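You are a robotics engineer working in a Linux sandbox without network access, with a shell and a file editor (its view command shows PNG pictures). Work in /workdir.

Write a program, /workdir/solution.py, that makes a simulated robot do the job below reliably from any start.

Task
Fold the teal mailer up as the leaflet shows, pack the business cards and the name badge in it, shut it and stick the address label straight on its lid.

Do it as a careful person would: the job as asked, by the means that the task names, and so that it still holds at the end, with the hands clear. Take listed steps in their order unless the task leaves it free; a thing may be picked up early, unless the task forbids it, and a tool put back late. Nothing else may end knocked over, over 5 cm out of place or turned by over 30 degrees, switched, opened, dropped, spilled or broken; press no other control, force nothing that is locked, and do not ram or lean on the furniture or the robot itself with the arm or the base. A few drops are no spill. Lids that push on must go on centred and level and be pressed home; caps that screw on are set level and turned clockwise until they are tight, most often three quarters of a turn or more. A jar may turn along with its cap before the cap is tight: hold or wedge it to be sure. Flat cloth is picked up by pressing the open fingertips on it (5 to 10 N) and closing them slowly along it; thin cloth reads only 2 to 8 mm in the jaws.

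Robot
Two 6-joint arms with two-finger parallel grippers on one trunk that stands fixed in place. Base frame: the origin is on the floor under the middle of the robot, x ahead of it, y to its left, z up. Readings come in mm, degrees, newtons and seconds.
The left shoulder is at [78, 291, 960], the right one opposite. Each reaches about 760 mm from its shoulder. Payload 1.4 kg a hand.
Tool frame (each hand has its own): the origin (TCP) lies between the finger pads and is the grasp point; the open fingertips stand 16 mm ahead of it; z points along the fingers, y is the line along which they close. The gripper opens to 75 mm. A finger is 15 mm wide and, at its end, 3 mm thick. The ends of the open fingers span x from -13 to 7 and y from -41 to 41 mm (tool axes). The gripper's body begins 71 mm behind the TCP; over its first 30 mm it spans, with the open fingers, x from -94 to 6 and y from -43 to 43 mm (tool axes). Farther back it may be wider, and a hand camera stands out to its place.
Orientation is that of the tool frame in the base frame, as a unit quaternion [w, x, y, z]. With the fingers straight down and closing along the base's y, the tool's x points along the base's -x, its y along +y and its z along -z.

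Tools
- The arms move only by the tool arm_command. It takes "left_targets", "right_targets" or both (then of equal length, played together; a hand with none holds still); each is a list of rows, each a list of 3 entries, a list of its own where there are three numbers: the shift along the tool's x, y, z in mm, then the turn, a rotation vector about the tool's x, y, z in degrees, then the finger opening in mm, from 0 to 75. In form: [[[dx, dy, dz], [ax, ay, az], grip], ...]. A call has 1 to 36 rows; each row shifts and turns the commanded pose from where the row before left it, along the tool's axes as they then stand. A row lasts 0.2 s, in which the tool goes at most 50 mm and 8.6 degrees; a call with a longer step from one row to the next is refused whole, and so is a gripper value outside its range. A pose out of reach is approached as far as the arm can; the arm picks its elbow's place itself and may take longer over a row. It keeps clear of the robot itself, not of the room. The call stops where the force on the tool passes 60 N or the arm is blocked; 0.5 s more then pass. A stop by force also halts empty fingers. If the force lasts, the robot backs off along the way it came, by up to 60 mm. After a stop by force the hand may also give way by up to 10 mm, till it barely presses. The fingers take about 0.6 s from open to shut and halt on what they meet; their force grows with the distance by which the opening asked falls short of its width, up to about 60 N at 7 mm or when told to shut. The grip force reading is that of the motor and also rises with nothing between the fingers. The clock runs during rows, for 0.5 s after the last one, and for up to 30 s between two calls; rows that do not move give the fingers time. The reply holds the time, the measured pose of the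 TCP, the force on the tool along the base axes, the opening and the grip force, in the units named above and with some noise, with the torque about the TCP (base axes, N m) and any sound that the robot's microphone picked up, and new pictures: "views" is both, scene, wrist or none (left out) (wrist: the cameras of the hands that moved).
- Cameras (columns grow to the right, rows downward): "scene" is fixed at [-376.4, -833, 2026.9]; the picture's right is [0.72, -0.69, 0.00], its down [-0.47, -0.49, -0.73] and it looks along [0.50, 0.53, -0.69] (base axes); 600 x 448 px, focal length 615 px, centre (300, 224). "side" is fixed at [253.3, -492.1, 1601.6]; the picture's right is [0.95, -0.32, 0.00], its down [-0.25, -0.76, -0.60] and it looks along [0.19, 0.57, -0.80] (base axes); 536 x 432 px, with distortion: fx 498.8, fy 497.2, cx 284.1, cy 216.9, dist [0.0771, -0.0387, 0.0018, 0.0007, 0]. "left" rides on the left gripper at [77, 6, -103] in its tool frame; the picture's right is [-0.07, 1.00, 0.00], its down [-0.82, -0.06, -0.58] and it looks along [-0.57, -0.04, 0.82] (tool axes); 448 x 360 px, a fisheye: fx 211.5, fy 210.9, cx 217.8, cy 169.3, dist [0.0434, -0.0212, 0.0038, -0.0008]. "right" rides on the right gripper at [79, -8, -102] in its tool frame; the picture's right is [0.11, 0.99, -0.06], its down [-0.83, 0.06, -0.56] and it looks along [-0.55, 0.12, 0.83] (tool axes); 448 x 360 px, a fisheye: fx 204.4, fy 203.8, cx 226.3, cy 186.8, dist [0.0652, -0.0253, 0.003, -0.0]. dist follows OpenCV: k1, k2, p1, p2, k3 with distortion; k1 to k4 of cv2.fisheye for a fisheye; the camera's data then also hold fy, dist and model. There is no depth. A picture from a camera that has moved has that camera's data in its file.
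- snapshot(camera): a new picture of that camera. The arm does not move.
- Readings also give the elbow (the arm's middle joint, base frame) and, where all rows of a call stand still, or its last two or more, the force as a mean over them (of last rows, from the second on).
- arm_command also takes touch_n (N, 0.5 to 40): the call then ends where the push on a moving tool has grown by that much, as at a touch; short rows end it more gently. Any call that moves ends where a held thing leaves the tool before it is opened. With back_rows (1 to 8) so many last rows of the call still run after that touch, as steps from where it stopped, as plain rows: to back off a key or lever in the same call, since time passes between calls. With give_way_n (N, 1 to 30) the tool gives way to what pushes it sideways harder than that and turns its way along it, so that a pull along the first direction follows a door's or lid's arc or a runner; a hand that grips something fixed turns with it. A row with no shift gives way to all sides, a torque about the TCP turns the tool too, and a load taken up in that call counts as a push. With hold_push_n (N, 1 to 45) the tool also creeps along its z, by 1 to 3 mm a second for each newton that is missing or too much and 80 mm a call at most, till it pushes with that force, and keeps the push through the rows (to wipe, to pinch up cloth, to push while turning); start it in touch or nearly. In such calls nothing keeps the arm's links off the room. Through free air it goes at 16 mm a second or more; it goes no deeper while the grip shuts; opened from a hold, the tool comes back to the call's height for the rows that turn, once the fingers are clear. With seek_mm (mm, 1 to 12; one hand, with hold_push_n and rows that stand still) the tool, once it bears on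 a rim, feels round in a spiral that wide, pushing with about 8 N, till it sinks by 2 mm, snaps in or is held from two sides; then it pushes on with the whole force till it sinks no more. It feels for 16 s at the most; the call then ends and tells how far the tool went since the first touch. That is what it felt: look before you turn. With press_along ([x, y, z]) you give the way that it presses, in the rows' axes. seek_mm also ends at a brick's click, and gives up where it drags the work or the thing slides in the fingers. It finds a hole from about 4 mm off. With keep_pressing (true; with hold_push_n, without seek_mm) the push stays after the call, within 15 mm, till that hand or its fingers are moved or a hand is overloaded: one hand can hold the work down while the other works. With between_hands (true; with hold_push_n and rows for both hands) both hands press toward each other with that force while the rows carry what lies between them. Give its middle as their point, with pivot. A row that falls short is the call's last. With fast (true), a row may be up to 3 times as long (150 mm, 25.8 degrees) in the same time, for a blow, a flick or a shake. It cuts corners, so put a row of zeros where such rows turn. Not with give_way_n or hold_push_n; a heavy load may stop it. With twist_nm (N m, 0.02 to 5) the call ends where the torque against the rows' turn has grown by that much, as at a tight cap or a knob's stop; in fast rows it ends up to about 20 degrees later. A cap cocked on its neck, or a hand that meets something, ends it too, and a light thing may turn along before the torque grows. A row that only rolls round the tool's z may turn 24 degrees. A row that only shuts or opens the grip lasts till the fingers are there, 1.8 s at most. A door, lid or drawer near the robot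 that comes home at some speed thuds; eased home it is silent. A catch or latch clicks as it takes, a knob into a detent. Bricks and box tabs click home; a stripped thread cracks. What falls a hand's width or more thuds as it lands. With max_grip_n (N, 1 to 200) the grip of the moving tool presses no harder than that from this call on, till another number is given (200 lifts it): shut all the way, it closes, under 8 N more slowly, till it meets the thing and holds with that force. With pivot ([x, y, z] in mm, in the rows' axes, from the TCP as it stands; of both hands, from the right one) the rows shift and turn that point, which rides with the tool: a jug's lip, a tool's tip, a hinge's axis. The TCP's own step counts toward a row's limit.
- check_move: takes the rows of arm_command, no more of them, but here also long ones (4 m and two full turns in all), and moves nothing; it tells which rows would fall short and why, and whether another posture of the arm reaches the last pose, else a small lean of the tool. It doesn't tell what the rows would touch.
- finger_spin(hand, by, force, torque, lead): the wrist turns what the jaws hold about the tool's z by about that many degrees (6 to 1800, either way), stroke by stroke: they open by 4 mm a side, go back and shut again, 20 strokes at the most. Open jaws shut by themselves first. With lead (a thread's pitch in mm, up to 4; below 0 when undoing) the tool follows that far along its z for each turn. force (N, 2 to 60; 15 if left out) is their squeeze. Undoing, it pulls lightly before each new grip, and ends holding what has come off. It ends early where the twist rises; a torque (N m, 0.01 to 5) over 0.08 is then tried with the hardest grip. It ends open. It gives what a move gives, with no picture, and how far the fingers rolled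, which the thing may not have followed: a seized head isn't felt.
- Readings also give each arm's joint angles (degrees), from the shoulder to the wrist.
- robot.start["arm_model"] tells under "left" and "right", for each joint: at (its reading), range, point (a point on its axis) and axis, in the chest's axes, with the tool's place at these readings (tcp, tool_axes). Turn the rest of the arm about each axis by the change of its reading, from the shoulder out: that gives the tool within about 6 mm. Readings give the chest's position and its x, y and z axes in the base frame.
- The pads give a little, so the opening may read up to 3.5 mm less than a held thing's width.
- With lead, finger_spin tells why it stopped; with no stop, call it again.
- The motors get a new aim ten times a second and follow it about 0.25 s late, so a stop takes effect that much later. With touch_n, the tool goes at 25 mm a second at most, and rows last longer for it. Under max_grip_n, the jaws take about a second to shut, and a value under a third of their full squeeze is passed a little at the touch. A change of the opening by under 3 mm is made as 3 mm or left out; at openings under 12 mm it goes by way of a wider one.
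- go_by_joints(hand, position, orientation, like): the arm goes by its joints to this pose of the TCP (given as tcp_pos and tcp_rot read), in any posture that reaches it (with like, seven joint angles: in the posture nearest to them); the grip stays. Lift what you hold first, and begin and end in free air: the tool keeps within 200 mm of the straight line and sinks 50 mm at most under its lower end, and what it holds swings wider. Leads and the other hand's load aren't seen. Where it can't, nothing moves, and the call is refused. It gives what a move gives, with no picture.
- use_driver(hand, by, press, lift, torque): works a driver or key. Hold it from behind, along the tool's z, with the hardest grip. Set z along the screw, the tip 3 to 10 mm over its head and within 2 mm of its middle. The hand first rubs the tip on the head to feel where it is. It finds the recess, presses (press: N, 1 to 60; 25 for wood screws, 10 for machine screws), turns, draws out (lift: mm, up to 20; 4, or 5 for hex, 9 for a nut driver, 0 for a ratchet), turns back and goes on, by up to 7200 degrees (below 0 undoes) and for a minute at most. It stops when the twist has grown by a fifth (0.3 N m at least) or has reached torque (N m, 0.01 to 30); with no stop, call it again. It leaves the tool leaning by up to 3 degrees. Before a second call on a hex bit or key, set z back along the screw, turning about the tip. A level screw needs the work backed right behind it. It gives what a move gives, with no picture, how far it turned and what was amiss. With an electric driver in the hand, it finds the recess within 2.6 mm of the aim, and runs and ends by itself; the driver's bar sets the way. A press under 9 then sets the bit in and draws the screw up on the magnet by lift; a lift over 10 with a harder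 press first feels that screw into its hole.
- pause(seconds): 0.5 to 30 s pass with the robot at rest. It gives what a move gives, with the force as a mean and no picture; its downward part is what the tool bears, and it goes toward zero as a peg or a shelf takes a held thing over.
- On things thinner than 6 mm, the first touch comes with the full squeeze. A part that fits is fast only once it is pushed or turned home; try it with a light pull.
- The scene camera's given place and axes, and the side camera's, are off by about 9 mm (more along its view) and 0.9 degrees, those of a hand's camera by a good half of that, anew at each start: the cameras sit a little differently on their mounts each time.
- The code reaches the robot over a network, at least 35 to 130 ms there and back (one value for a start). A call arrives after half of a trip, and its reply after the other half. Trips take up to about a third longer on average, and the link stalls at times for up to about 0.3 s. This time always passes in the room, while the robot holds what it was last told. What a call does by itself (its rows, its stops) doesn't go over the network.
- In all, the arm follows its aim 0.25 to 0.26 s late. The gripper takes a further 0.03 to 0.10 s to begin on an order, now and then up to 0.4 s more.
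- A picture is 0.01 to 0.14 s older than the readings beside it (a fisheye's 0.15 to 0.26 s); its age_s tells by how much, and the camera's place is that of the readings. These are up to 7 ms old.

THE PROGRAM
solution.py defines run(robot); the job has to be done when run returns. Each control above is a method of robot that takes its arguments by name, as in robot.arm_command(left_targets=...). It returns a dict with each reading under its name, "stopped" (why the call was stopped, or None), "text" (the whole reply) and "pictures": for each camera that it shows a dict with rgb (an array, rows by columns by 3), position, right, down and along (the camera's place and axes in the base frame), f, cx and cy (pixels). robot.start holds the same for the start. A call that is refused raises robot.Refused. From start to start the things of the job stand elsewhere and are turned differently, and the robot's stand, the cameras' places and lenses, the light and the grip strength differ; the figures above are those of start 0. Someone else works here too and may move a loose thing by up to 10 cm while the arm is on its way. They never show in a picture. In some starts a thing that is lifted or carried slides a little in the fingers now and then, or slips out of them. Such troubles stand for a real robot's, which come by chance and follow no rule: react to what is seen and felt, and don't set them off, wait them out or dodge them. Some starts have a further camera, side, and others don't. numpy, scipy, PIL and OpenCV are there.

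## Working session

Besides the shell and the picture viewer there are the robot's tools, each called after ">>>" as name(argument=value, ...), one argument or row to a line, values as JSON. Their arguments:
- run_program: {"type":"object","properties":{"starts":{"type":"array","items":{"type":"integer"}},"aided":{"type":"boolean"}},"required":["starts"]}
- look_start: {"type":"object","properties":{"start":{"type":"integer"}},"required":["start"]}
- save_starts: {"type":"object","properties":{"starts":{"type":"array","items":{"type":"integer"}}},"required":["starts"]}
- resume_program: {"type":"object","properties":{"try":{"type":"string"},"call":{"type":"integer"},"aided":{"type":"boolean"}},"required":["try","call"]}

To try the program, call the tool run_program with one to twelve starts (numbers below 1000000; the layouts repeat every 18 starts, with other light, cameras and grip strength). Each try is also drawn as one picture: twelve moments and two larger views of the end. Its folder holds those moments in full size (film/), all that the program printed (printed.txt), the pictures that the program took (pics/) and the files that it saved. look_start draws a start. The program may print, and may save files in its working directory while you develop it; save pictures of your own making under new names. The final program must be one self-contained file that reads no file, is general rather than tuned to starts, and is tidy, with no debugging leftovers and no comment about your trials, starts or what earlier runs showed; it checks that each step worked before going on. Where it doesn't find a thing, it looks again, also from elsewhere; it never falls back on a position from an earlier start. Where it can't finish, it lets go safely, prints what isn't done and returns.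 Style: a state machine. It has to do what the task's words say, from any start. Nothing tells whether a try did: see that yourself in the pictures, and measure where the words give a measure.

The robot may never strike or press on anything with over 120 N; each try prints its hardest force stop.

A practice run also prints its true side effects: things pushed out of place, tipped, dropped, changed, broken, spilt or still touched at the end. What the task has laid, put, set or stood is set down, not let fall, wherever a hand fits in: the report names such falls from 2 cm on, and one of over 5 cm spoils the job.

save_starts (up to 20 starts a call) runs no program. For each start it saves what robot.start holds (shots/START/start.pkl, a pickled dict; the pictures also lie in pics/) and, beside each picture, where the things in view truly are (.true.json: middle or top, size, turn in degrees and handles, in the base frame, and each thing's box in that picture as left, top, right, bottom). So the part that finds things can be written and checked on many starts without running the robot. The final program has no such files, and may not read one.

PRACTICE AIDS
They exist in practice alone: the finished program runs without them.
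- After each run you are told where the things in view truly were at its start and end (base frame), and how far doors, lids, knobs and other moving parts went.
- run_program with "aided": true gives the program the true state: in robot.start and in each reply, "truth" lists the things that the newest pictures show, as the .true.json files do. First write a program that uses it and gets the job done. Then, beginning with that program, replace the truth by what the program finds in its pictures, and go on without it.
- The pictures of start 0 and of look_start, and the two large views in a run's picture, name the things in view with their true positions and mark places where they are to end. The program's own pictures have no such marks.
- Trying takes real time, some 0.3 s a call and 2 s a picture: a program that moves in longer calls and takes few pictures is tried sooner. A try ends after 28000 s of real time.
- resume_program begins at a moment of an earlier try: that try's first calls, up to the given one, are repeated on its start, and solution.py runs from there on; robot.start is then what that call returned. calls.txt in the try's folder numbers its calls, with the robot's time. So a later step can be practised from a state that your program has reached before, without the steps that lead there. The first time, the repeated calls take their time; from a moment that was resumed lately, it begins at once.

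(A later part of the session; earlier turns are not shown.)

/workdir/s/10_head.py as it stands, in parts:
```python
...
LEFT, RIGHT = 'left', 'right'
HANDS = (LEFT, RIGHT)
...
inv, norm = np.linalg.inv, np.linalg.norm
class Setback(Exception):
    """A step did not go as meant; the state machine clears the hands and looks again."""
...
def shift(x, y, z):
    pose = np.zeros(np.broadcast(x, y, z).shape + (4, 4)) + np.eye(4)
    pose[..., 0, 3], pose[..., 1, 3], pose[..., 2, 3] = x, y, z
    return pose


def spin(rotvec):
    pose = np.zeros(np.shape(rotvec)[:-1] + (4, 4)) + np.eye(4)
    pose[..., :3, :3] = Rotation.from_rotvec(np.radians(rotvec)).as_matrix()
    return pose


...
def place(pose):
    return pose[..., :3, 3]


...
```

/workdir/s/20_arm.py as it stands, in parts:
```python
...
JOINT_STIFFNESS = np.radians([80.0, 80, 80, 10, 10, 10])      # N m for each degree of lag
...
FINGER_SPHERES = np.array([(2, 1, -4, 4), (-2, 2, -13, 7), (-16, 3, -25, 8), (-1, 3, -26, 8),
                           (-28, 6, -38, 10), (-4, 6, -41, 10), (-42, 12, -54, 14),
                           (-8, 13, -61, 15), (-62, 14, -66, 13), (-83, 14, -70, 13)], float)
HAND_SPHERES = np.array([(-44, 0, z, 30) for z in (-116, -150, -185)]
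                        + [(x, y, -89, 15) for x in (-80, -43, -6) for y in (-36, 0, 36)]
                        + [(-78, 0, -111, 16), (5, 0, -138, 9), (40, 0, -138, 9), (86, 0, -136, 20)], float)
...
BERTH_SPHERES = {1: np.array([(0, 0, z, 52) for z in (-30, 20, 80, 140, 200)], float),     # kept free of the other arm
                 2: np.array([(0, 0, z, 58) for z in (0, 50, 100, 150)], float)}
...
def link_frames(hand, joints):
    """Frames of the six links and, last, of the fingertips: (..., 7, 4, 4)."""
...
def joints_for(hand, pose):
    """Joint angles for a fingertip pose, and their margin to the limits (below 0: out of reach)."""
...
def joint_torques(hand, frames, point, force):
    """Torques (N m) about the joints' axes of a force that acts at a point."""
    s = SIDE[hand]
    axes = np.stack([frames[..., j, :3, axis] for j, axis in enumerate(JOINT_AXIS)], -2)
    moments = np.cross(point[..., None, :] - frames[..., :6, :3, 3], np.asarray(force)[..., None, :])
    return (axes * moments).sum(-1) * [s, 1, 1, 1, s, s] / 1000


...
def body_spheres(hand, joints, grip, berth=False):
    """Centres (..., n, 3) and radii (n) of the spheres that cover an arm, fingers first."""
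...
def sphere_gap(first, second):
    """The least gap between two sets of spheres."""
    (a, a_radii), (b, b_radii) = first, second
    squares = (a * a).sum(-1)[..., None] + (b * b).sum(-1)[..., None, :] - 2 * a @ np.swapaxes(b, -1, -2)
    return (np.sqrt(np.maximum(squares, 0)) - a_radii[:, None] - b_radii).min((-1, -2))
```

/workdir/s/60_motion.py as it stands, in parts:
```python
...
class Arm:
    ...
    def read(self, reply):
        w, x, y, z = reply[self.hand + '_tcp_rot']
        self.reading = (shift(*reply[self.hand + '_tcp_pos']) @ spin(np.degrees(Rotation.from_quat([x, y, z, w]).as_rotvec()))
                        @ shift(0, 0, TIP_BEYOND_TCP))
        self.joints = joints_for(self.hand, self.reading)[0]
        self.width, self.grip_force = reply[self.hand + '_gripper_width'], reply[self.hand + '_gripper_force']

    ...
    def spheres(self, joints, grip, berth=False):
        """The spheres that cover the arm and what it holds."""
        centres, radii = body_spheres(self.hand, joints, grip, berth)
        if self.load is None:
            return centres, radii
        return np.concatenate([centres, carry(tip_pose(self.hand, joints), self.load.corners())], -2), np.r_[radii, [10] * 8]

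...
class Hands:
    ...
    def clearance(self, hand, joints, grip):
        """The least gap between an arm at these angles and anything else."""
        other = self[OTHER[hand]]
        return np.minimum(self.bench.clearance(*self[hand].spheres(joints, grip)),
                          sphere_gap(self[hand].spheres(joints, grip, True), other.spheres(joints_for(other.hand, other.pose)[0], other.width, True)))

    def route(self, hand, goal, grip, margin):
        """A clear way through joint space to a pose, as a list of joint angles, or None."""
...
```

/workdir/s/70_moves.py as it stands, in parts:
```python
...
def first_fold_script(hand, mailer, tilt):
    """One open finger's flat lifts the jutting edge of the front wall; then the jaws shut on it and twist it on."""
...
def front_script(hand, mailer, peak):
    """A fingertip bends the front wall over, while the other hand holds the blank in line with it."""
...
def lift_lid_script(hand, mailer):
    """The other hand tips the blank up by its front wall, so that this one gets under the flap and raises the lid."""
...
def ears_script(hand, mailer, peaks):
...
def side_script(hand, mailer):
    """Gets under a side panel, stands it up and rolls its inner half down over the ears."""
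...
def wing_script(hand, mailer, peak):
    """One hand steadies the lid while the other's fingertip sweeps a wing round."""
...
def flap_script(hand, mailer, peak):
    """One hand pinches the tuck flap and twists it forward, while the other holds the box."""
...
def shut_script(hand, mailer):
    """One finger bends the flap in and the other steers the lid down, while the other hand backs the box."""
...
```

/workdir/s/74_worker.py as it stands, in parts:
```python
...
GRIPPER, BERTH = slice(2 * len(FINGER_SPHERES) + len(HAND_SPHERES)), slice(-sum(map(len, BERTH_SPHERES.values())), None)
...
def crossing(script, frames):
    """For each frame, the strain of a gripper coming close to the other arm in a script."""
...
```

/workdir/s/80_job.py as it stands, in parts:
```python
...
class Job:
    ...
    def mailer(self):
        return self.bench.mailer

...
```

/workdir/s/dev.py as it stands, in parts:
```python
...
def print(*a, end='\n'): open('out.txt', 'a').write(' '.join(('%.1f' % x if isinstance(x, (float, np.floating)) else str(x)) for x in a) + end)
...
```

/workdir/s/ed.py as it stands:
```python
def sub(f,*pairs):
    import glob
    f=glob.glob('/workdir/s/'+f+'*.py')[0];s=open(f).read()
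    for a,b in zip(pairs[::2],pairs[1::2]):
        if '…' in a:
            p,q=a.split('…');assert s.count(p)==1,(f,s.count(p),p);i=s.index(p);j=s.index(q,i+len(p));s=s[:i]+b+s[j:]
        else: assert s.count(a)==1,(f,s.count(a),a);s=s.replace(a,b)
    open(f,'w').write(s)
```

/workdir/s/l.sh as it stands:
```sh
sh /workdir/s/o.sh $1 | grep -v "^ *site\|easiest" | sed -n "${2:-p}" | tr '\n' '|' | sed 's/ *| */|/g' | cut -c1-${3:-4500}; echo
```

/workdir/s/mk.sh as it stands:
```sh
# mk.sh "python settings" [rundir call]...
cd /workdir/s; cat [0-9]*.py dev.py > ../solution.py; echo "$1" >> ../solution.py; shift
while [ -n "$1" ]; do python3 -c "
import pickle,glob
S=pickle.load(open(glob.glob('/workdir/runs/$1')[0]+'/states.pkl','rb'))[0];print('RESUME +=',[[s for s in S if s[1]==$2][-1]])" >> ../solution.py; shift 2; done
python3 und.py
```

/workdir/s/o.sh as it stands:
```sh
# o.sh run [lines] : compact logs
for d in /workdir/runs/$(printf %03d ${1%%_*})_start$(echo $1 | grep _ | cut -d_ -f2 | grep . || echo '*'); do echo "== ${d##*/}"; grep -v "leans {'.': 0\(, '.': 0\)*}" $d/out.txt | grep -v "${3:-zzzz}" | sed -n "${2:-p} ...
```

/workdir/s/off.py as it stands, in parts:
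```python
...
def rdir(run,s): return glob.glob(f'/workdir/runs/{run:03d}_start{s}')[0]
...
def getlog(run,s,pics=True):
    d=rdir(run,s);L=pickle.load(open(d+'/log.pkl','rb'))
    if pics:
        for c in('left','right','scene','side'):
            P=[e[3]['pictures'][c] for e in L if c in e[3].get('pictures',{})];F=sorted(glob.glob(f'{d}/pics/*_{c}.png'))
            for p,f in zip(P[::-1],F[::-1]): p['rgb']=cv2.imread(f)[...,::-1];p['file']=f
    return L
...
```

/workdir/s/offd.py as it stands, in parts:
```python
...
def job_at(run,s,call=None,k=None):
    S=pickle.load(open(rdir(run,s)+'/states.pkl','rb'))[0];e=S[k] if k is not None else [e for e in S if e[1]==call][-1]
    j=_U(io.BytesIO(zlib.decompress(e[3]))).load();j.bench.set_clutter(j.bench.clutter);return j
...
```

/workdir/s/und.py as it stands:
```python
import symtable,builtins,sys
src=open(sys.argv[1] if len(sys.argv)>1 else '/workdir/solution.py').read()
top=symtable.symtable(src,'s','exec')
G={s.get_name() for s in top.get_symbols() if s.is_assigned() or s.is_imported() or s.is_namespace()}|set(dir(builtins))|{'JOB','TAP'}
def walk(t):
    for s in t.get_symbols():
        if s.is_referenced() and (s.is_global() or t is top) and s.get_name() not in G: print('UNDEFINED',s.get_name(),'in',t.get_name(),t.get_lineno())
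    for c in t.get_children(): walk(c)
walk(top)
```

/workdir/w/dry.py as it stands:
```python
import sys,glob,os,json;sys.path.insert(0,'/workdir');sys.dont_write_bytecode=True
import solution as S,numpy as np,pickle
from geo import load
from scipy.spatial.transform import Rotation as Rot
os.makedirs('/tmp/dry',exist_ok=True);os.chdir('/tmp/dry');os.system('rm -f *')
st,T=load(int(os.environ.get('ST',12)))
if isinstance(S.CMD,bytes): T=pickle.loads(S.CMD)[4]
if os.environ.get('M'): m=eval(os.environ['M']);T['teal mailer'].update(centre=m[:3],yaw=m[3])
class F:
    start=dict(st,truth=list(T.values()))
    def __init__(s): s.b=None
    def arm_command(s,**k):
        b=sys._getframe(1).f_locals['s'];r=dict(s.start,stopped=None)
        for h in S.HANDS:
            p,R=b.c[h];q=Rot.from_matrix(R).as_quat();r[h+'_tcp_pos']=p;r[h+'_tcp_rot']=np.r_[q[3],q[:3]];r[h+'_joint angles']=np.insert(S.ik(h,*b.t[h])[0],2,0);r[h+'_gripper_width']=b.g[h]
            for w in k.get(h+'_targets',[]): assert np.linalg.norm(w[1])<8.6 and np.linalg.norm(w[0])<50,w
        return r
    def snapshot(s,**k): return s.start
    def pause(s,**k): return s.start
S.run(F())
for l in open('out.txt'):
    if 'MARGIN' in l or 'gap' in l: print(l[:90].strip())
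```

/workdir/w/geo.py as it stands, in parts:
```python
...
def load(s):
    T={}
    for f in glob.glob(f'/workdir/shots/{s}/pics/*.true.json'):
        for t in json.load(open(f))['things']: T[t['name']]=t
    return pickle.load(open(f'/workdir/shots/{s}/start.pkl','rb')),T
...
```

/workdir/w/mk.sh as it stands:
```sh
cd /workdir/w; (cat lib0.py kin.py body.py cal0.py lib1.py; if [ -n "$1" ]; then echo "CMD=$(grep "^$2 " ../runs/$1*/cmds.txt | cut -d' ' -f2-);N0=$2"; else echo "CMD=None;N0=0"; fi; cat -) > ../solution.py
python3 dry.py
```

>>> resume_program(
  try="099_start3",
  call=221,
  aided=true,
)

```text
start 3: the program ran to its end; ended at 438 s after 6 calls; force stops 0; side effects: post box is still touched; post box back is still touched; picture: runs/104_start3/film.png
truly, at the start (base frame, mm): teal mailer middle [485.0, 89.0, 753.0], turned -2.0 degrees; business cards middle [444.0, -182.0, 761.0], turned 105.0 degrees; teal mailer inside top [485.0, 93.0, 754.0], turned -2.0 degrees; name badge middle [704.0, -82.0, 760.0], turned 123.0 degrees; address label middle [441.0, 427.0, 828.0], turned -68.0 degrees; teal mailer left front ear middle [360.0, 11.0, 753.0], turned to -0.0 degrees (shut 90.0, open 0.0); teal mailer left inner wall middle [293.0, 96.0, 753.0], turned to 0.0 degrees (shut 90.0, open 0.0); teal mailer left wall top middle [324.0, 95.0, 753.0], turned to 0.0 degrees (shut 90.0, open 0.0); teal mailer left outer wall middle [355.0, 93.0, 753.0], turned to -0.0 degrees (shut 90.0, open 0.0); teal mailer left back ear middle [365.0, 176.0, 753.0], turned to 0.0 degrees (shut 90.0, open 0.0); teal mailer left lid wing middle [377.0, 261.0, 753.0], turned to 0.0 degrees (shut 90.0, open 0.0); teal mailer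 front wall middle [482.0, 5.0, 753.0], turned to 0.0 degrees (shut 90.0, open 0.0); teal mailer back wall middle [488.0, 173.0, 753.0], turned to -0.0 degrees (shut 90.0, open 0.0); teal mailer lid middle [491.0, 256.0, 753.0], turned to -0.0 degrees (shut 90.0, open 0.0); teal mailer tuck flap middle [493.0, 336.0, 753.0], turned to -0.0 degrees (shut 90.0, open 0.0); teal mailer right front ear middle [605.0, 3.0, 753.0], turned to -0.0 degrees (shut 90.0, open 0.0)
truly, at the end (base frame, mm): teal mailer middle [384.0, -120.0, 753.0], turned -76.0 degrees; business cards middle [487.0, -620.0, 761.0], turned 143.0 degrees; teal mailer inside top [387.0, -119.0, 754.0], turned -76.0 degrees; name badge middle [579.0, -260.0, 760.0], turned -175.0 degrees; address label middle [441.0, 427.0, 828.0], turned -68.0 degrees; teal mailer back wall middle [465.0, -99.0, 753.0], turned to -0.0 degrees (shut 90.0, open 0.0); teal mailer lid middle [545.0, -78.0, 754.0], turned to 0.1 degrees (shut 90.0, open 0.0); teal mailer right back ear middle [494.0, -218.0, 754.0], turned to 0.0 degrees (shut 90.0, open 0.0); teal mailer left back ear middle [433.0, 20.0, 754.0], turned to 0.8 degrees (shut 90.0, open 0.0); teal mailer right lid wing middle [575.0, -188.0, 754.0], turned to 0.0 degrees (shut 90.0, open 0.0); teal mailer front wall middle [320.0, -136.0, 780.0], turned to 67.6 degrees (shut 90.0, open 0.0); teal mailer right outer wall middle [416.0, -246.0, 754.0], turned to 0.0 degrees (shut 90.0, open 0.0); teal mailer left lid wing middle [518.0, 33.0, 754.0], turned to 0.7 degrees (shut 90.0, open 0.0); teal mailer left outer wall middle [351.0, 6.0, 754.0], turned to 0.6 degrees (shut 90.0, open 0.0); teal mailer tuck flap middle [622.0, -58.0, 754.0], turned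 to -0.0 degrees (shut 90.0, open 0.0); teal mailer right wall top middle [424.0, -276.0, 754.0], turned to -0.0 degrees (shut 90.0, open 0.0)
truly, parts that move: teal mailer left front ear turns from 90 (shut) to 0 (open) degrees: -0 at the start, -0 to -0 on the way, 0 at the end; teal mailer left inner wall turns from 90 (shut) to 0 (open) degrees: 0 at the start, 0 to 0 on the way, 0 at the end; teal mailer left wall top turns from 90 (shut) to 0 (open) degrees: 0 at the start, 0 to 0 on the way, 0 at the end; teal mailer left outer wall turns from 90 (shut) to 0 (open) degrees: -0 at the start, -0 to 0.8 on the way, 0.6 at the end; teal mailer left back ear turns from 90 (shut) to 0 (open) degrees: 0 at the start, 0 to 0.8 on the way, 0.8 at the end; teal mailer left lid wing turns from 90 (shut) to 0 (open) degrees: 0 at the start, 0 to 0.7 on the way, 0.7 at the end; teal mailer front wall turns from 90 (shut) to 0 (open) degrees: 0 at the start, 0 to 115.2 on the way, 67.6 at the end; teal mailer back wall turns from 90 (shut) to 0 (open) degrees: -0 at the start, -0.1 to 2.1 on the way, -0 at the end
```

```bash
cd /workdir/s; sh l.sh 104_3 p 2500; grep -c joints ../runs/104_start3/calls.txt
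```

```text
== 104_start3|(np.float64(2.8413481110175747), np.float64(0.5582238538961175))|(np.float64(3.085868491561993), np.float64(0.16743161567440287))|#222 t427 fold_front|.225 r e0,-5,-1 w59.7 M2,-1/-1/0|!#226 left hand out of reach, approached as far as the arm can: row 4 (row 4: the arm would meet the other arm; shor|.227 l e0,0,0 w0.0 M2,-1/-1/0|fold_front: a pose was out of reach|#227 t438 fold_front|#227 t438 real 11 cpu 1|

0
```

```bash
cd /workdir/s; cat > /tmp/a.py <<'E'
exec(open('offd.py').read())
def rd(r,h):
    w,x,y,z=r[h+'_tcp_rot'];return shift(*r[h+'_tcp_pos'])@spin(np.degrees(Rotation.from_quat([x,y,z,w]).as_rotvec()))@shift(0,0,16)
for run in (99,104):
  L=getlog(run,3)
  e=[e for e in L if e[0]==226][0];p=[e for e in L if e[0]==225][0]
  print([v for k,v in e[3].items() if 'reach' in k],e[3]['left_joint angles'],place(rd(e[3],LEFT)))
  P=p[4][LEFT][0]@shift(0,0,-16)
  b,rb=body_spheres(RIGHT,joints_for(RIGHT,e[4][RIGHT][0])[0],60,True)
  for r in e[2]['left_targets'][:7]:
    P=P@shift(*r[0])@spin(np.array(r[1]));a,ra=body_spheres(LEFT,joints_for(LEFT,P@shift(0,0,16))[0],r[2],True)
    D=norm(a[:,None]-b,axis=-1)-ra[:,None]-rb
    print(place(P@shift(0,0,16)).round(),[(int(i),int(j),int(D[i,j])) for i,j in zip(*np.unravel_index(np.argsort(D.ravel())[:3],D.shape))])
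E
python3 /tmp/a.py | cut -c1-200
```

```text
['row 4 (row 4: the arm would meet the other arm; short by 5.0 mm and 0.0 degrees)'] [55.9, 24.5, 0.0, 88.2, 35.3, 95.9, -19.8] [356.1 -77.3 924.2]
[392. -43. 981.] [(19, 52, 41), (23, 52, 46), (19, 53, 48)]
[384. -54. 966.] [(19, 52, 29), (23, 52, 35), (19, 53, 36)]
[369. -68. 944.] [(19, 52, 17), (19, 53, 25), (23, 52, 26)]
[352. -78. 923.] [(19, 52, 16), (9, 53, 19), (9, 52, 19)]
[336. -90. 896.] [(9, 53, 15), (9, 52, 19), (25, 53, 23)]
[ 320. -101.  875.] [(37, 51, 14), (37, 50, 17), (25, 53, 21)]
[ 302. -111.  853.] [(37, 51, 12), (37, 50, 15), (37, 41, 28)]
['row 4 (row 4: the arm would meet the other arm; short by 16.0 mm and 1.0 degrees)'] [55.7, 25.5, 0.0, 83.5, 42.1, 96.1, -22.2] [355.1 -69.5 933.4]
[391. -42. 981.] [(19, 52, 41), (23, 52, 46), (19, 53, 48)]
[380. -52. 966.] [(19, 52, 28), (23, 52, 35), (19, 53, 36)]
[363. -65. 946.] [(19, 52, 18), (9, 52, 24), (9, 53, 26)]
[344. -74. 925.] [(9, 52, 18), (19, 52, 18), (9, 53, 20)]
[323. -81. 904.] [(9, 52, 24), (9, 53, 27), (25, 52, 29)]
[306. -90. 880.] [(37, 50, 24), (37, 51, 25), (25, 52, 33)]
[ 296. -105.  855.] [(37, 51, 17), (37, 50, 19), (37, 49, 31)]
```

```bash
cd /workdir/s; cat > /tmp/e.py <<'E'
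from ed import sub
sub('20', "[(0, 0, z, 58) for z in (0, 50, 100, 150)]", "[(0, 0, z, 74) for z in (0, 45, 90, 135)]",
 "def true_tip_pose(", '''def pushing_joints(hand, joints, force):
    """The angles to command for an arm that stands at these angles to exert a force with its fingertips."""
    frames = link_frames(hand, joints)
    return joints + joint_torques(hand, frames, place(frames[..., 6, :, :]), force) / JOINT_STIFFNESS


def true_tip_pose(''')
sub('60', "        frames = link_frames(self.hand, joints)\n        torques = …        for row, wanted in zip", "        led = pushing_joints(self.hand, joints, [way.force for way in ways])\n",
 "        return np.minimum(self.bench.clearance(*self[hand]…\n    def route(", """        centres, radii = other.spheres(joints_for(other.hand, np.array([other.pose, other.command]))[0], other.width, True)
        return np.minimum(self.bench.clearance(*self[hand].spheres(joints, grip)),
                          sphere_gap(self[hand].spheres(joints, grip, True), (np.vstack([centres[0], centres[1, BERTH]]), np.r_[radii, radii[BERTH]])))
""")
sub('74', "GRIPPER, BERTH = slice(2 * len(FINGER_SPHERES) + len(HAND_SPHERES)), slice(-sum(map(len, BERTH_SPHERES.values())), None)\n", "",
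 "TIP_SPHERES = np.r_[0:4, 10:14]\n", "",
 "            centres, radii = body_spheres(step.hand, joints_for(step.hand, frames @ way.pose)[0], way.grip, True)\n",
 "            joints = pushing_joints(step.hand, joints_for(step.hand, frames @ way.pose)[0], frames[..., :3, :3] @ way.force)\n            centres, radii = body_spheres(step.hand, joints, way.grip, True)\n",
 "np.maximum(22 - gaps, 0)", "np.maximum(10 - gaps, 0)")
sub('20', "TRUNK_BLOCKS =", "TIP_SPHERES, GRIPPER, BERTH = np.r_[0:4, 10:14], slice(0, 40), slice(45, 54)      # parts of what body_spheres gives\nTRUNK_BLOCKS =")
E
PYTHONPATH=. python3 /tmp/e.py; cat > /tmp/a.py <<'E'
exec(open('offd.py').read())
m=job_at(99,3,221).mailer;print([crossing(front_script(h,m,149),m.pose) for h in HANDS])
for run,s in ((99,3),(99,1),(99,14),(98,16),(98,12),(99,9),(99,4)):
    S=pickle.load(open(rdir(run,s)+'/states.pkl','rb'))[0];o=[]
    for k,e in enumerate(S[:-1]):
        F={'lay_out_blank':lambda h:first_fold_script(h,m,30),'fold_front':lambda h:front_script(h,m,149),'fold_flap':lambda h:flap_script(h,m,110),'shut':lambda h:shut_script(h,m),'fold_back':lambda h:lift_lid_script(h,m),'fold_ears':lambda h:ears_script(h,m,{'back':154,'front':144}),'fold_sides':lambda h:side_script(h,m),'fold_wings':lambda h:wing_script(h,m,174)}
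        if e[2]==S[k+1][2] and (k+2>=len(S) or S[k+2][2]!=e[2]) and e[2] in F:
            m=job_at(run,s,k=k).mailer;P=job_at(run,s,k=k+1).mailer.pose
            c=[int(crossing(F[e[2]](h),P)) for h in HANDS]
            if max(c): o.append('%s y%d %s'%(e[2][-5:],P[1,3],c))
    print(s,*o)
E
python3 /tmp/a.py; sed -n 70,86p 76_shove.py; python3 dry.py 99 3 221 | head -5
```

```text
[np.float64(19.573669907216214), np.float64(0.0)]
3 blank y-116 [61, 0] front y-165 [31, 0]
1 blank y12 [0, 42] shut y-71 [16, 0]
14 shut y71 [0, 39]
16
12 shut y-16 [35, 0]
9
4
            course[1:-1] = (course[:-2] + course[1:-1] + course[2:]) / 3
        return poses_of(course)

    def stroke(self, path, holds):
        """For the pair of holds that follows the path farthest: each hand's poses, from its landing on; or None."""
        options = []
        for pair in holds:
            tracks = {hand: pushing(hand, np.vstack([carry(path[0], [landing]), carry(path, [seat])[:, 0]]) - UP)
                      for hand, (seat, landing) in zip(HANDS, pair)}
            rooms = [sphere_gap(*(body_spheres(hand, joints_for(hand, tracks[hand])[0], 0, True) for hand in HANDS)) - 25]
            for hand, poses in tracks.items():
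                rooms += [20 - self.worker.strains(hand, shift(0, 0, 5) @ poses, 0, (MAILER,)), self.bench.inset(place(poses)) - 10]
            room = np.minimum.accumulate(np.min(rooms, 0))
            options.append(((room > 0).sum(), room[room > 0].sum(), tracks))
        count, _, tracks = max(options, key=lambda option: option[:2])
        return {hand: poses[:count] for hand, poses in tracks.items()} if count >= 3 else None

fold_front fold_front fold_back Traceback (most recent call last):
  File "/workdir/s/dry.py", line 25, in <module>
    j.run();print(j.hands.robot.n)
    ~~~~~^^
  File "<string>", line 2060, in run
  File "/workdir/s/dry.py", line 22, in <lambda>
    oa=Job.advance;Job.advance=lambda s:(print(s.state,end=' '),oa(s))
                                                                ~~^^^
  File "<string>", line 2066, in advance
  File "<string>", line 2331, in fold_back
  File "<string>", line 2144, in perform
  File "<string>", line 2167, in make_room
  File "<string>", line 2226, in set_aside
  File "<string>", line 2187, in pick_up
  File "<string>", line 1399, in still_there
  File "<string>", line 745, in fit_thing
  File "<string>", line 687, in <lambda>
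AttributeError: 'NoneType' object has no attribute 'red'
```

```bash
cd /workdir/s; cat > /tmp/e.py <<'E'
from ed import sub
sub('74', "2 * np.maximum(10 - gaps, 0)", "2 * np.clip(10 - gaps, 0, 10)")
sub('76', "[0], 0, True) for hand", "[0], 0) for hand")
sub('80', "        raise Setback(f'the {name} cannot be picked up')", "            else:\n                break\n        raise Setback(f'the {name} cannot be picked up')")
E
PYTHONPATH=. python3 /tmp/e.py; sh mk.sh "VERBOSE=1"
```

```text
(no output)
```

>>> run_program(
  starts=[2,5,6,7,8,10],
  aided=true,
)

```text
start 2: the program ran to its end; ended at 1787 s after 983 calls; force stops 0; side effects: none; picture: runs/105_start2/film.png
truly, at the start (base frame, mm): teal mailer middle [524.0, 172.0, 745.0], turned 109.0 degrees; business cards middle [495.0, -233.0, 752.0], turned -18.0 degrees; teal mailer inside top [521.0, 170.0, 746.0], turned 109.0 degrees; name badge middle [444.0, -78.0, 752.0], turned 55.0 degrees; address label middle [407.0, 435.0, 819.0], turned -75.0 degrees; teal mailer left lid wing middle [403.0, 8.0, 745.0], turned to 0.0 degrees (shut 90.0, open 0.0); teal mailer right lid wing middle [328.0, 223.0, 745.0], turned to 0.0 degrees (shut 90.0, open 0.0); teal mailer right back ear middle [406.0, 260.0, 745.0], turned to 0.0 degrees (shut 90.0, open 0.0); teal mailer tuck flap middle [292.0, 90.0, 745.0], turned to -0.0 degrees (shut 90.0, open 0.0); teal mailer lid middle [367.0, 116.0, 745.0], turned to -0.0 degrees (shut 90.0, open 0.0); teal mailer left back ear middle [487.0, 29.0, 745.0], turned to 0.0 degrees (shut 90.0, open 0.0); teal mailer back wall middle [445.0, 144.0, 745.0], turned to -0.0 degrees (shut 90.0, open 0.0); teal mailer right outer wall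 middle [481.0, 294.0, 745.0], turned to -0.0 degrees (shut 90.0, open 0.0); teal mailer right wall top middle [471.0, 324.0, 745.0], turned to 0.0 degrees (shut 90.0, open 0.0); teal mailer right inner wall middle [461.0, 353.0, 745.0], turned to 0.0 degrees (shut 90.0, open 0.0); label feeder middle [450.0, 446.0, 781.0], turned -75.0 degrees
truly, at the end (base frame, mm): teal mailer middle [382.0, -65.0, 745.0], turned -88.0 degrees; business cards middle [386.0, -101.0, 754.0], turned 2.0 degrees; teal mailer inside top [386.0, -65.0, 746.0], turned -88.0 degrees; name badge middle [396.0, -23.0, 754.0], turned 2.0 degrees; address label middle [381.0, -78.0, 802.0], turned -86.0 degrees; teal mailer left wall top middle [378.0, 33.0, 803.0], turned to 88.7 degrees (shut 90.0, open 0.0); teal mailer lid middle [382.0, -65.0, 801.0], turned to 91.5 degrees (shut 90.0, open 0.0); teal mailer right wall top middle [386.0, -164.0, 803.0], turned to 88.2 degrees (shut 90.0, open 0.0); teal mailer left lid wing middle [378.0, 22.0, 779.0], turned to 103.0 degrees (shut 90.0, open 0.0); teal mailer left inner wall middle [378.0, 31.0, 774.0], turned to 91.2 degrees (shut 90.0, open 0.0); teal mailer left outer wall middle [378.0, 36.0, 774.0], turned to 89.6 degrees (shut 90.0, open 0.0); teal mailer left back ear middle [409.0, 34.0, 772.0], turned to 89.5 degrees (shut 90.0, open 0.0); teal mailer right lid wing middle [385.0, -153.0, 779.0], turned to 103.0 degrees (shut 90.0, open 0.0); teal mailer left front ear middle [347.0, 32.0, 772.0], turned to 89.5 degrees (shut 90.0, open 0.0); teal mailer right inner wall middle [386.0, -161.0, 774.0], turned to 91.6 degrees (shut 90.0, open 0.0); teal mailer right outer wall middle [386.0, -166.0, 774.0], turned to 89.6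 degrees (shut 90.0, open 0.0)
truly, parts that move: teal mailer left lid wing turns from 90 (shut) to 0 (open) degrees: 0 at the start, 0 to 172 on the way, 103 at the end; teal mailer right lid wing turns from 90 (shut) to 0 (open) degrees: 0 at the start, -1.3 to 172 on the way, 103 at the end; teal mailer right back ear turns from 90 (shut) to 0 (open) degrees: 0 at the start, -27.6 to 154.5 on the way, 89.5 at the end; teal mailer tuck flap turns from 90 (shut) to 0 (open) degrees: -0 at the start, -3.8 to 113.9 on the way, 88.1 at the end; teal mailer lid turns from 90 (shut) to 0 (open) degrees: -0 at the start, -15.3 to 91.5 on the way, 91.5 at the end; teal mailer left back ear turns from 90 (shut) to 0 (open) degrees: 0 at the start, -27.6 to 154.6 on the way, 89.5 at the end; teal mailer back wall turns from 90 (shut) to 0 (open) degrees: -0 at the start, -0 to 151.5 on the way, 90.7 at the end; teal mailer right outer wall turns from 90 (shut) to 0 (open) degrees: -0 at the start, -0.2 to 90.5 on the way, 89.6 at the end

start 5: the program ran to its end; ended at 1543 s after 828 calls; force stops 0; side effects: none; picture: runs/105_start5/film.png
truly, at the start (base frame, mm): teal mailer middle [428.0, 38.0, 754.0], turned -95.0 degrees; business cards middle [471.0, -292.0, 762.0], turned 172.0 degrees; teal mailer inside top [432.0, 38.0, 755.0], turned -95.0 degrees; name badge middle [328.0, -326.0, 761.0], turned 157.0 degrees; address label middle [622.0, 307.0, 828.0], turned -91.0 degrees; teal mailer right front ear middle [334.0, -76.0, 754.0], turned to -0.0 degrees (shut 90.0, open 0.0); teal mailer right inner wall middle [410.0, -153.0, 754.0], turned to 0.0 degrees (shut 90.0, open 0.0); teal mailer right wall top middle [413.0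, -122.0, 754.0], turned to 0.0 degrees (shut 90.0, open 0.0); teal mailer right outer wall middle [416.0, -91.0, 754.0], turned to 0.0 degrees (shut 90.0, open 0.0); teal mailer front wall middle [345.0, 46.0, 754.0], turned to 0.0 degrees (shut 90.0, open 0.0); teal mailer right back ear middle [498.0, -92.0, 754.0], turned to 0.0 degrees (shut 90.0, open 0.0); teal mailer back wall middle [512.0, 30.0, 754.0], turned to -0.0 degrees (shut 90.0, open 0.0); teal mailer right lid wing middle [585.0, -91.0, 754.0], turned to 0.0 degrees (shut 90.0, open 0.0); teal mailer left front ear middle [358.0, 168.0, 754.0], turned to -0.0 degrees (shut 90.0, open 0.0); teal mailer left inner wall middle [446.0, 229.0, 754.0], turned to 0.0 degrees (shut 90.0, open 0.0); teal mailer lid middle [594.0, 22.0, 754.0], turned to -0.0 degrees (shut 90.0, open 0.0)
truly, at the end (base frame, mm): teal mailer middle [396.0, -38.0, 754.0], turned -87.0 degrees; business cards middle [405.0, -71.0, 764.0], turned -177.0 degrees; name badge middle [412.0, 2.0, 763.0], turned -176.0 degrees; address label middle [395.0, -48.0, 811.0], turned -85.0 degrees; teal mailer left wall top middle [391.0, 61.0, 812.0], turned to 87.1 degrees (shut 90.0, open 0.0); teal mailer lid middle [397.0, -38.0, 810.0], turned to 91.5 degrees (shut 90.0, open 0.0); teal mailer right wall top middle [401.0, -136.0, 812.0], turned to 87.6 degrees (shut 90.0, open 0.0); teal mailer right lid wing middle [400.0, -125.0, 789.0], turned to 103.0 degrees (shut 90.0, open 0.0); teal mailer left lid wing middle [391.0, 50.0, 789.0], turned to 102.9 degrees (shut 90.0, open 0.0); teal mailer left inner wall middle [391.0, 58.0, 784.0], turned to 92.9 degrees (shut 90.0, open 0.0); teal mailer left outer wall middle [391.0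, 63.0, 783.0], turned to 89.6 degrees (shut 90.0, open 0.0); teal mailer right inner wall middle [401.0, -134.0, 784.0], turned to 92.2 degrees (shut 90.0, open 0.0); teal mailer right outer wall middle [401.0, -138.0, 783.0], turned to 89.6 degrees (shut 90.0, open 0.0); teal mailer left front ear middle [360.0, 59.0, 782.0], turned to 89.5 degrees (shut 90.0, open 0.0); teal mailer right front ear middle [370.0, -138.0, 782.0], turned to 89.5 degrees (shut 90.0, open 0.0); teal mailer right back ear middle [432.0, -134.0, 781.0], turned to 89.5 degrees (shut 90.0, open 0.0)
truly, parts that move: teal mailer right front ear turns from 90 (shut) to 0 (open) degrees: -0 at the start, -18.6 to 148 on the way, 89.5 at the end; teal mailer right inner wall turns from 90 (shut) to 0 (open) degrees: 0 at the start, -0.1 to 107.2 on the way, 92.2 at the end; teal mailer right wall top turns from 90 (shut) to 0 (open) degrees: 0 at the start, 0 to 102.8 on the way, 87.6 at the end; teal mailer right outer wall turns from 90 (shut) to 0 (open) degrees: 0 at the start, 0 to 90.5 on the way, 89.6 at the end; teal mailer front wall turns from 90 (shut) to 0 (open) degrees: 0 at the start, 0 to 145.8 on the way, 89.4 at the end; teal mailer right back ear turns from 90 (shut) to 0 (open) degrees: 0 at the start, -19.8 to 163.6 on the way, 89.5 at the end; teal mailer back wall turns from 90 (shut) to 0 (open) degrees: -0 at the start, -0 to 149.6 on the way, 90.7 at the end; teal mailer right lid wing turns from 90 (shut) to 0 (open) degrees: 0 at the start, -7.1 to 172 on the way, 103 at the end

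start 6: the program ran to its end; ended at 1442 s after 683 calls; force stops 0; side effects: post badge broken; picture: runs/105_start6/film.png
truly, at the start (base frame, mm): teal mailer middle [439.0, -60.0, 758.0], turned -130.0 degrees; business cards middle [591.0, -393.0, 766.0], turned -166.0 degrees; teal mailer inside top [442.0, -62.0, 759.0], turned -130.0 degrees; name badge middle [403.0, -350.0, 765.0], turned 94.0 degrees; address label middle [585.0, 241.0, 832.0], turned -94.0 degrees; teal mailer front wall middle [375.0, -5.0, 758.0], turned to 0.0 degrees (shut 90.0, open 0.0); teal mailer right inner wall middle [315.0, -206.0, 758.0], turned to 0.0 degrees (shut 90.0, open 0.0); teal mailer right wall top middle [335.0, -183.0, 758.0], turned to 0.0 degrees (shut 90.0, open 0.0); teal mailer right front ear middle [297.0, -100.0, 758.0], turned to -0.0 degrees (shut 90.0, open 0.0); teal mailer right outer wall middle [355.0, -159.0, 758.0], turned to 0.0 degrees (shut 90.0, open 0.0); teal mailer right back ear middle [423.0, -206.0, 758.0], turned to 0.0 degrees (shut 90.0, open 0.0); teal mailer left front ear middle [455.0, 87.0, 758.0], turned to -0.0 degrees (shut 90.0, open 0.0); teal mailer right lid wing middle [494.0, -255.0, 758.0], turned to 0.0 degrees (shut 90.0, open 0.0); teal mailer left outer wall middle [523.0, 40.0, 758.0], turned to 0.0 degrees (shut 90.0, open 0.0); teal mailer back wall middle [503.0, -114.0, 758.0], turned to -0.0 degrees (shut 90.0, open 0.0); teal mailer left wall top middle [543.0, 64.0, 758.0], turned to 0.0 degrees (shut 90.0, open 0.0)
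truly, at the end (base frame, mm): teal mailer middle [414.0, 4.0, 758.0], turned -95.0 degrees; business cards middle [411.0, -33.0, 768.0], turned 175.0 degrees; teal mailer inside top [418.0, 4.0, 759.0], turned -95.0 degrees; name badge middle [399.0, -351.0, 765.0], turned 94.0 degrees; address label middle [585.0, 241.0, 832.0], turned -94.0 degrees; name slat middle [298.0, -567.0, 773.0], turned -103.0 degrees; name slat middle [333.0, -575.0, 773.0], turned -103.0 degrees; name slat middle [368.0, -584.0, 773.0], turned -103.0 degrees; teal mailer right lid wing middle [461.0, -115.0, 871.0], turned to 0.1 degrees (shut 90.0, open 0.0); name slat middle [403.0, -592.0, 773.0], turned -103.0 degrees; slat holder middle [386.0, -588.0, 763.0], turned -103.0 degrees; teal mailer left lid wing middle [482.0, 113.0, 871.0], turned to 0.1 degrees (shut 90.0, open 0.0); name slat middle [438.0, -600.0, 773.0], turned -103.0 degrees; teal mailer left wall top middle [423.0, 103.0, 815.0], turned to 95.5 degrees (shut 90.0, open 0.0); teal mailer right wall top middle [405.0, -94.0, 815.0], turned to 95.6 degrees (shut 90.0, open 0.0); teal mailer left front ear middle [392.0, 105.0, 785.0], turned to 89.5 degrees (shut 90.0, open 0.0)
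truly, parts that move: teal mailer front wall turns from 90 (shut) to 0 (open) degrees: 0 at the start, 0 to 145.7 on the way, 89.1 at the end; teal mailer right inner wall turns from 90 (shut) to 0 (open) degrees: 0 at the start, 0 to 109.9 on the way, 83.6 at the end; teal mailer right wall top turns from 90 (shut) to 0 (open) degrees: 0 at the start, 0 to 102.8 on the way, 95.6 at the end; teal mailer right front ear turns from 90 (shut) to 0 (open) degrees: -0 at the start, -18.4 to 155.6 on the way, 89.5 at the end; teal mailer right outer wall turns from 90 (shut) to 0 (open) degrees: 0 at the start, 0 to 90.5 on the way, 89.6 at the end; teal mailer right back ear turns from 90 (shut) to 0 (open) degrees: 0 at the start, -24.9 to 155 on the way, 89.5 at the end; teal mailer left front ear turns from 90 (shut) to 0 (open) degrees: -0 at the start, -18.4 to 148.5 on the way, 89.5 at the end; teal mailer right lid wing turns from 90 (shut) to 0 (open) degrees: 0 at the start, -4.8 to 1.2 on the way, 0.1 at the end

start 7: the program ran to its end; ended at 1512 s after 739 calls; force stops 0; side effects: none; picture: runs/105_start7/film.png
truly, at the start (base frame, mm): teal mailer middle [468.0, 7.0, 760.0], turned -81.0 degrees; business cards middle [363.0, -247.0, 768.0], turned -74.0 degrees; teal mailer inside top [472.0, 7.0, 761.0], turned -81.0 degrees; name badge middle [630.0, -266.0, 768.0], turned -122.0 degrees; address label middle [525.0, 267.0, 835.0], turned -57.0 degrees; teal mailer left front ear middle [368.0, 116.0, 760.0], turned to -0.0 degrees (shut 90.0, open 0.0); name slat middle [428.0, -494.0, 776.0], turned -87.0 degrees; teal mailer front wall middle [385.0, -6.0, 760.0], turned to 0.0 degrees (shut 90.0, open 0.0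); name slat middle [465.0, -492.0, 776.0], turned -87.0 degrees; teal mailer left outer wall middle [448.0, 135.0, 760.0], turned to 0.0 degrees (shut 90.0, open 0.0); teal mailer left wall top middle [444.0, 166.0, 760.0], turned to 0.0 degrees (shut 90.0, open 0.0); teal mailer left inner wall middle [439.0, 197.0, 760.0], turned to 0.0 degrees (shut 90.0, open 0.0); name slat middle [502.0, -489.0, 776.0], turned -87.0 degrees; slat holder middle [520.0, -488.0, 766.0], turned -87.0 degrees; teal mailer right front ear middle [405.0, -127.0, 760.0], turned to -0.0 degrees (shut 90.0, open 0.0); name slat middle [539.0, -487.0, 776.0], turned -87.0 degrees
truly, at the end (base frame, mm): teal mailer middle [398.0, -38.0, 760.0], turned -89.0 degrees; business cards middle [401.0, -73.0, 770.0], turned -178.0 degrees; teal mailer inside top [402.0, -38.0, 761.0], turned -89.0 degrees; name badge middle [407.0, 4.0, 770.0], turned -178.0 degrees; address label middle [397.0, -53.0, 817.0], turned -88.0 degrees; teal mailer left wall top middle [396.0, 60.0, 818.0], turned to 93.6 degrees (shut 90.0, open 0.0); teal mailer right wall top middle [401.0, -137.0, 818.0], turned to 95.6 degrees (shut 90.0, open 0.0); teal mailer lid middle [398.0, -38.0, 816.0], turned to 91.3 degrees (shut 90.0, open 0.0); teal mailer right lid wing middle [400.0, -126.0, 795.0], turned to 102.8 degrees (shut 90.0, open 0.0); teal mailer left lid wing middle [395.0, 49.0, 795.0], turned to 102.8 degrees (shut 90.0, open 0.0); teal mailer left inner wall middle [396.0, 58.0, 790.0], turned to 86.4 degrees (shut 90.0, open 0.0); teal mailer left outer wall middle [396.0, 63.0, 789.0], turned to 89.6 degrees (shut 90.0, open 0.0); teal mailer right inner wall middle [401.0, -134.0, 789.0],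 turned to 83.7 degrees (shut 90.0, open 0.0); teal mailer right outer wall middle [401.0, -139.0, 789.0], turned to 89.6 degrees (shut 90.0, open 0.0); teal mailer left back ear middle [426.0, 61.0, 787.0], turned to 89.5 degrees (shut 90.0, open 0.0); teal mailer right front ear middle [370.0, -138.0, 788.0], turned to 89.5 degrees (shut 90.0, open 0.0)
truly, parts that move: teal mailer left front ear turns from 90 (shut) to 0 (open) degrees: -0 at the start, -21.5 to 158.2 on the way, 89.5 at the end; teal mailer front wall turns from 90 (shut) to 0 (open) degrees: 0 at the start, 0 to 146.8 on the way, 89.4 at the end; teal mailer left outer wall turns from 90 (shut) to 0 (open) degrees: 0 at the start, 0 to 90.5 on the way, 89.6 at the end; teal mailer left wall top turns from 90 (shut) to 0 (open) degrees: 0 at the start, -0.2 to 102.7 on the way, 93.6 at the end; teal mailer left inner wall turns from 90 (shut) to 0 (open) degrees: 0 at the start, 0 to 106.7 on the way, 86.4 at the end; teal mailer right front ear turns from 90 (shut) to 0 (open) degrees: -0 at the start, -21.5 to 149.4 on the way, 89.5 at the end; teal mailer left back ear turns from 90 (shut) to 0 (open) degrees: 0 at the start, -19.8 to 159.5 on the way, 89.5 at the end; teal mailer right inner wall turns from 90 (shut) to 0 (open) degrees: 0 at the start, 0 to 109.9 on the way, 83.7 at the end

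start 8: the program ran to its end; ended at 1362 s after 666 calls; force stops 0; side effects: post badge broken; picture: runs/105_start8/film.png
truly, at the start (base frame, mm): teal mailer middle [408.0, 144.0, 758.0], turned -35.0 degrees; business cards middle [542.0, -74.0, 765.0], turned 25.0 degrees; teal mailer inside top [410.0, 148.0, 759.0], turned -35.0 degrees; name badge middle [529.0, -214.0, 765.0], turned -134.0 degrees; address label middle [547.0, 438.0, 832.0], turned -69.0 degrees; teal mailer left front ear middle [260.0, 147.0, 758.0], turned to -0.0 degrees (shut 90.0, open 0.0); teal mailer left outer wall middle [302.0, 219.0, 758.0], turned to 0.0 degrees (shut 90.0, open 0.0); teal mailer left wall top middle [276.0, 237.0, 758.0], turned to 0.0 degrees (shut 90.0, open 0.0); teal mailer left inner wall middle [251.0, 255.0, 758.0], turned to 0.0 degrees (shut 90.0, open 0.0); teal mailer left back ear middle [355.0, 282.0, 758.0], turned to 0.0 degrees (shut 90.0, open 0.0); teal mailer front wall middle [360.0, 76.0, 758.0], turned to 0.0 degrees (shut 90.0, open 0.0); name slat middle [489.0, -407.0, 774.0], turned -77.0 degrees; teal mailer back wall middle [456.0, 213.0, 758.0], turned to -0.0 degrees (shut 90.0, open 0.0); name slat middle [527.0, -398.0, 774.0], turned -77.0 degrees; teal mailer left lid wing middle [411.0, 348.0, 758.0], turned to 0.0 degrees (shut 90.0, open 0.0); name slat middle [565.0, -390.0, 774.0], turned -77.0 degrees
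truly, at the end (base frame, mm): teal mailer middle [393.0, 46.0, 758.0], turned -82.0 degrees; business cards middle [407.0, 12.0, 767.0], turned 8.0 degrees; teal mailer inside top [397.0, 46.0, 759.0], turned -82.0 degrees; name badge middle [530.0, -215.0, 765.0], turned -133.0 degrees; address label middle [547.0, 438.0, 832.0], turned -69.0 degrees; teal mailer left lid wing middle [433.0, 166.0, 871.0], turned to 0.2 degrees (shut 90.0, open 0.0); name slat middle [489.0, -407.0, 774.0], turned -77.0 degrees; teal mailer left wall top middle [379.0, 143.0, 815.0], turned to 96.7 degrees (shut 90.0, open 0.0); name slat middle [527.0, -398.0, 774.0], turned -77.0 degrees; teal mailer left outer wall middle [379.0, 146.0, 787.0], turned to 89.6 degrees (shut 90.0, open 0.0); teal mailer left front ear middle [348.0, 139.0, 785.0], turned to 89.5 degrees (shut 90.0, open 0.0); teal mailer left inner wall middle [379.0, 141.0, 787.0], turned to 83.5 degrees (shut 90.0, open 0.0); teal mailer left back ear middle [410.0, 148.0, 785.0], turned to 89.5 degrees (shut 90.0, open 0.0); name slat middle [565.0, -390.0, 774.0], turned -77.0 degrees; teal mailer tuck flap middle [449.0, 53.0, 949.0], turned to 1.2 degrees (shut 90.0, open 0.0); label feeder middle [588.0, 453.0, 794.0], turned -69.0 degrees
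truly, parts that move: teal mailer left front ear turns from 90 (shut) to 0 (open) degrees: -0 at the start, -18.7 to 150.9 on the way, 89.5 at the end; teal mailer left outer wall turns from 90 (shut) to 0 (open) degrees: 0 at the start, 0 to 90.5 on the way, 89.6 at the end; teal mailer left wall top turns from 90 (shut) to 0 (open) degrees: 0 at the start, -0.2 to 102.9 on the way, 96.7 at the end; teal mailer left inner wall turns from 90 (shut) to 0 (open) degrees: 0 at the start, 0 to 103.9 on the way, 83.5 at the end; teal mailer left back ear turns from 90 (shut) to 0 (open) degrees: 0 at the start, -22.7 to 154.8 on the way, 89.5 at the end; teal mailer front wall turns from 90 (shut) to 0 (open) degrees: 0 at the start, 0 to 145.8 on the way, 89.3 at the end; teal mailer back wall turns from 90 (shut) to 0 (open) degrees: -0 at the start, -0 to 149.8 on the way, 89.2 at the end; teal mailer left lid wing turns from 90 (shut) to 0 (open) degrees: 0 at the start, 0 to 1.1 on the way, 0.2 at the end

start 10: the program ran to its end; ended at 1361 s after 699 calls; force stops 0; side effects: none; picture: runs/105_start10/film.png
truly, at the start (base frame, mm): teal mailer middle [409.0, 124.0, 760.0], turned -37.0 degrees; business cards middle [565.0, -170.0, 769.0], turned 87.0 degrees; teal mailer inside top [411.0, 127.0, 761.0], turned -37.0 degrees; name badge middle [459.0, -226.0, 767.0], turned -128.0 degrees; address label middle [327.0, 411.0, 835.0], turned -78.0 degrees; teal mailer front wall middle [359.0, 56.0, 760.0], turned to 0.0 degrees (shut 90.0, open 0.0); teal mailer left front ear middle [262.0, 130.0, 760.0], turned to -0.0 degrees (shut 90.0, open 0.0); teal mailer left outer wall middle [305.0, 201.0, 760.0], turned to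 0.0 degrees (shut 90.0, open 0.0); teal mailer left wall top middle [279.0, 220.0, 760.0], turned to 0.0 degrees (shut 90.0, open 0.0); teal mailer left inner wall middle [255.0, 238.0, 760.0], turned to 0.0 degrees (shut 90.0, open 0.0); teal mailer left back ear middle [360.0, 263.0, 760.0], turned to 0.0 degrees (shut 90.0, open 0.0); teal mailer right front ear middle [458.0, -16.0, 760.0], turned to -0.0 degrees (shut 90.0, open 0.0); teal mailer back wall middle [459.0, 191.0, 760.0], turned to -0.0 degrees (shut 90.0, open 0.0); teal mailer left lid wing middle [418.0, 327.0, 760.0], turned to 0.0 degrees (shut 90.0, open 0.0); teal mailer right outer wall middle [513.0, 46.0, 760.0], turned to 0.0 degrees (shut 90.0, open 0.0); teal mailer lid middle [508.0, 258.0, 760.0], turned to -0.0 degrees (shut 90.0, open 0.0)
truly, at the end (base frame, mm): teal mailer middle [390.0, -42.0, 760.0], turned -99.0 degrees; business cards middle [389.0, -77.0, 771.0], turned -9.0 degrees; teal mailer inside top [394.0, -42.0, 761.0], turned -99.0 degrees; name badge middle [404.0, -6.0, 769.0], turned 174.0 degrees; address label middle [386.0, -61.0, 818.0], turned -96.0 degrees; teal mailer left wall top middle [404.0, 56.0, 818.0], turned to 96.5 degrees (shut 90.0, open 0.0); teal mailer right wall top middle [375.0, -140.0, 818.0], turned to 95.7 degrees (shut 90.0, open 0.0); teal mailer left lid wing middle [402.0, 45.0, 795.0], turned to 102.7 degrees (shut 90.0, open 0.0); teal mailer lid middle [390.0, -42.0, 816.0], turned to 91.4 degrees (shut 90.0, open 0.0); teal mailer left inner wall middle [404.0, 53.0, 789.0], turned to 83.3 degrees (shut 90.0, open 0.0); teal mailer left front ear middle [374.0, 60.0, 788.0], turned to 89.5 degrees (shut 90.0, open 0.0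); teal mailer left outer wall middle [405.0, 58.0, 790.0], turned to 89.6 degrees (shut 90.0, open 0.0); teal mailer right lid wing middle [376.0, -129.0, 795.0], turned to 103.0 degrees (shut 90.0, open 0.0); teal mailer left back ear middle [434.0, 51.0, 787.0], turned to 89.5 degrees (shut 90.0, open 0.0); teal mailer right inner wall middle [375.0, -137.0, 789.0], turned to 83.5 degrees (shut 90.0, open 0.0); teal mailer right outer wall middle [375.0, -142.0, 790.0], turned to 89.6 degrees (shut 90.0, open 0.0)
truly, parts that move: teal mailer front wall turns from 90 (shut) to 0 (open) degrees: 0 at the start, 0 to 146.4 on the way, 89.4 at the end; teal mailer left front ear turns from 90 (shut) to 0 (open) degrees: -0 at the start, -20.3 to 156.4 on the way, 89.5 at the end; teal mailer left outer wall turns from 90 (shut) to 0 (open) degrees: 0 at the start, 0 to 90.5 on the way, 89.6 at the end; teal mailer left wall top turns from 90 (shut) to 0 (open) degrees: 0 at the start, -0.2 to 102.6 on the way, 96.5 at the end; teal mailer left inner wall turns from 90 (shut) to 0 (open) degrees: 0 at the start, 0 to 103.6 on the way, 83.3 at the end; teal mailer left back ear turns from 90 (shut) to 0 (open) degrees: 0 at the start, -16.4 to 161.2 on the way, 89.5 at the end; teal mailer right front ear turns from 90 (shut) to 0 (open) degrees: -0 at the start, -20.3 to 148.5 on the way, 89.5 at the end; teal mailer back wall turns from 90 (shut) to 0 (open) degrees: -0 at the start, -0 to 149 on the way, 90.8 at the end
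```

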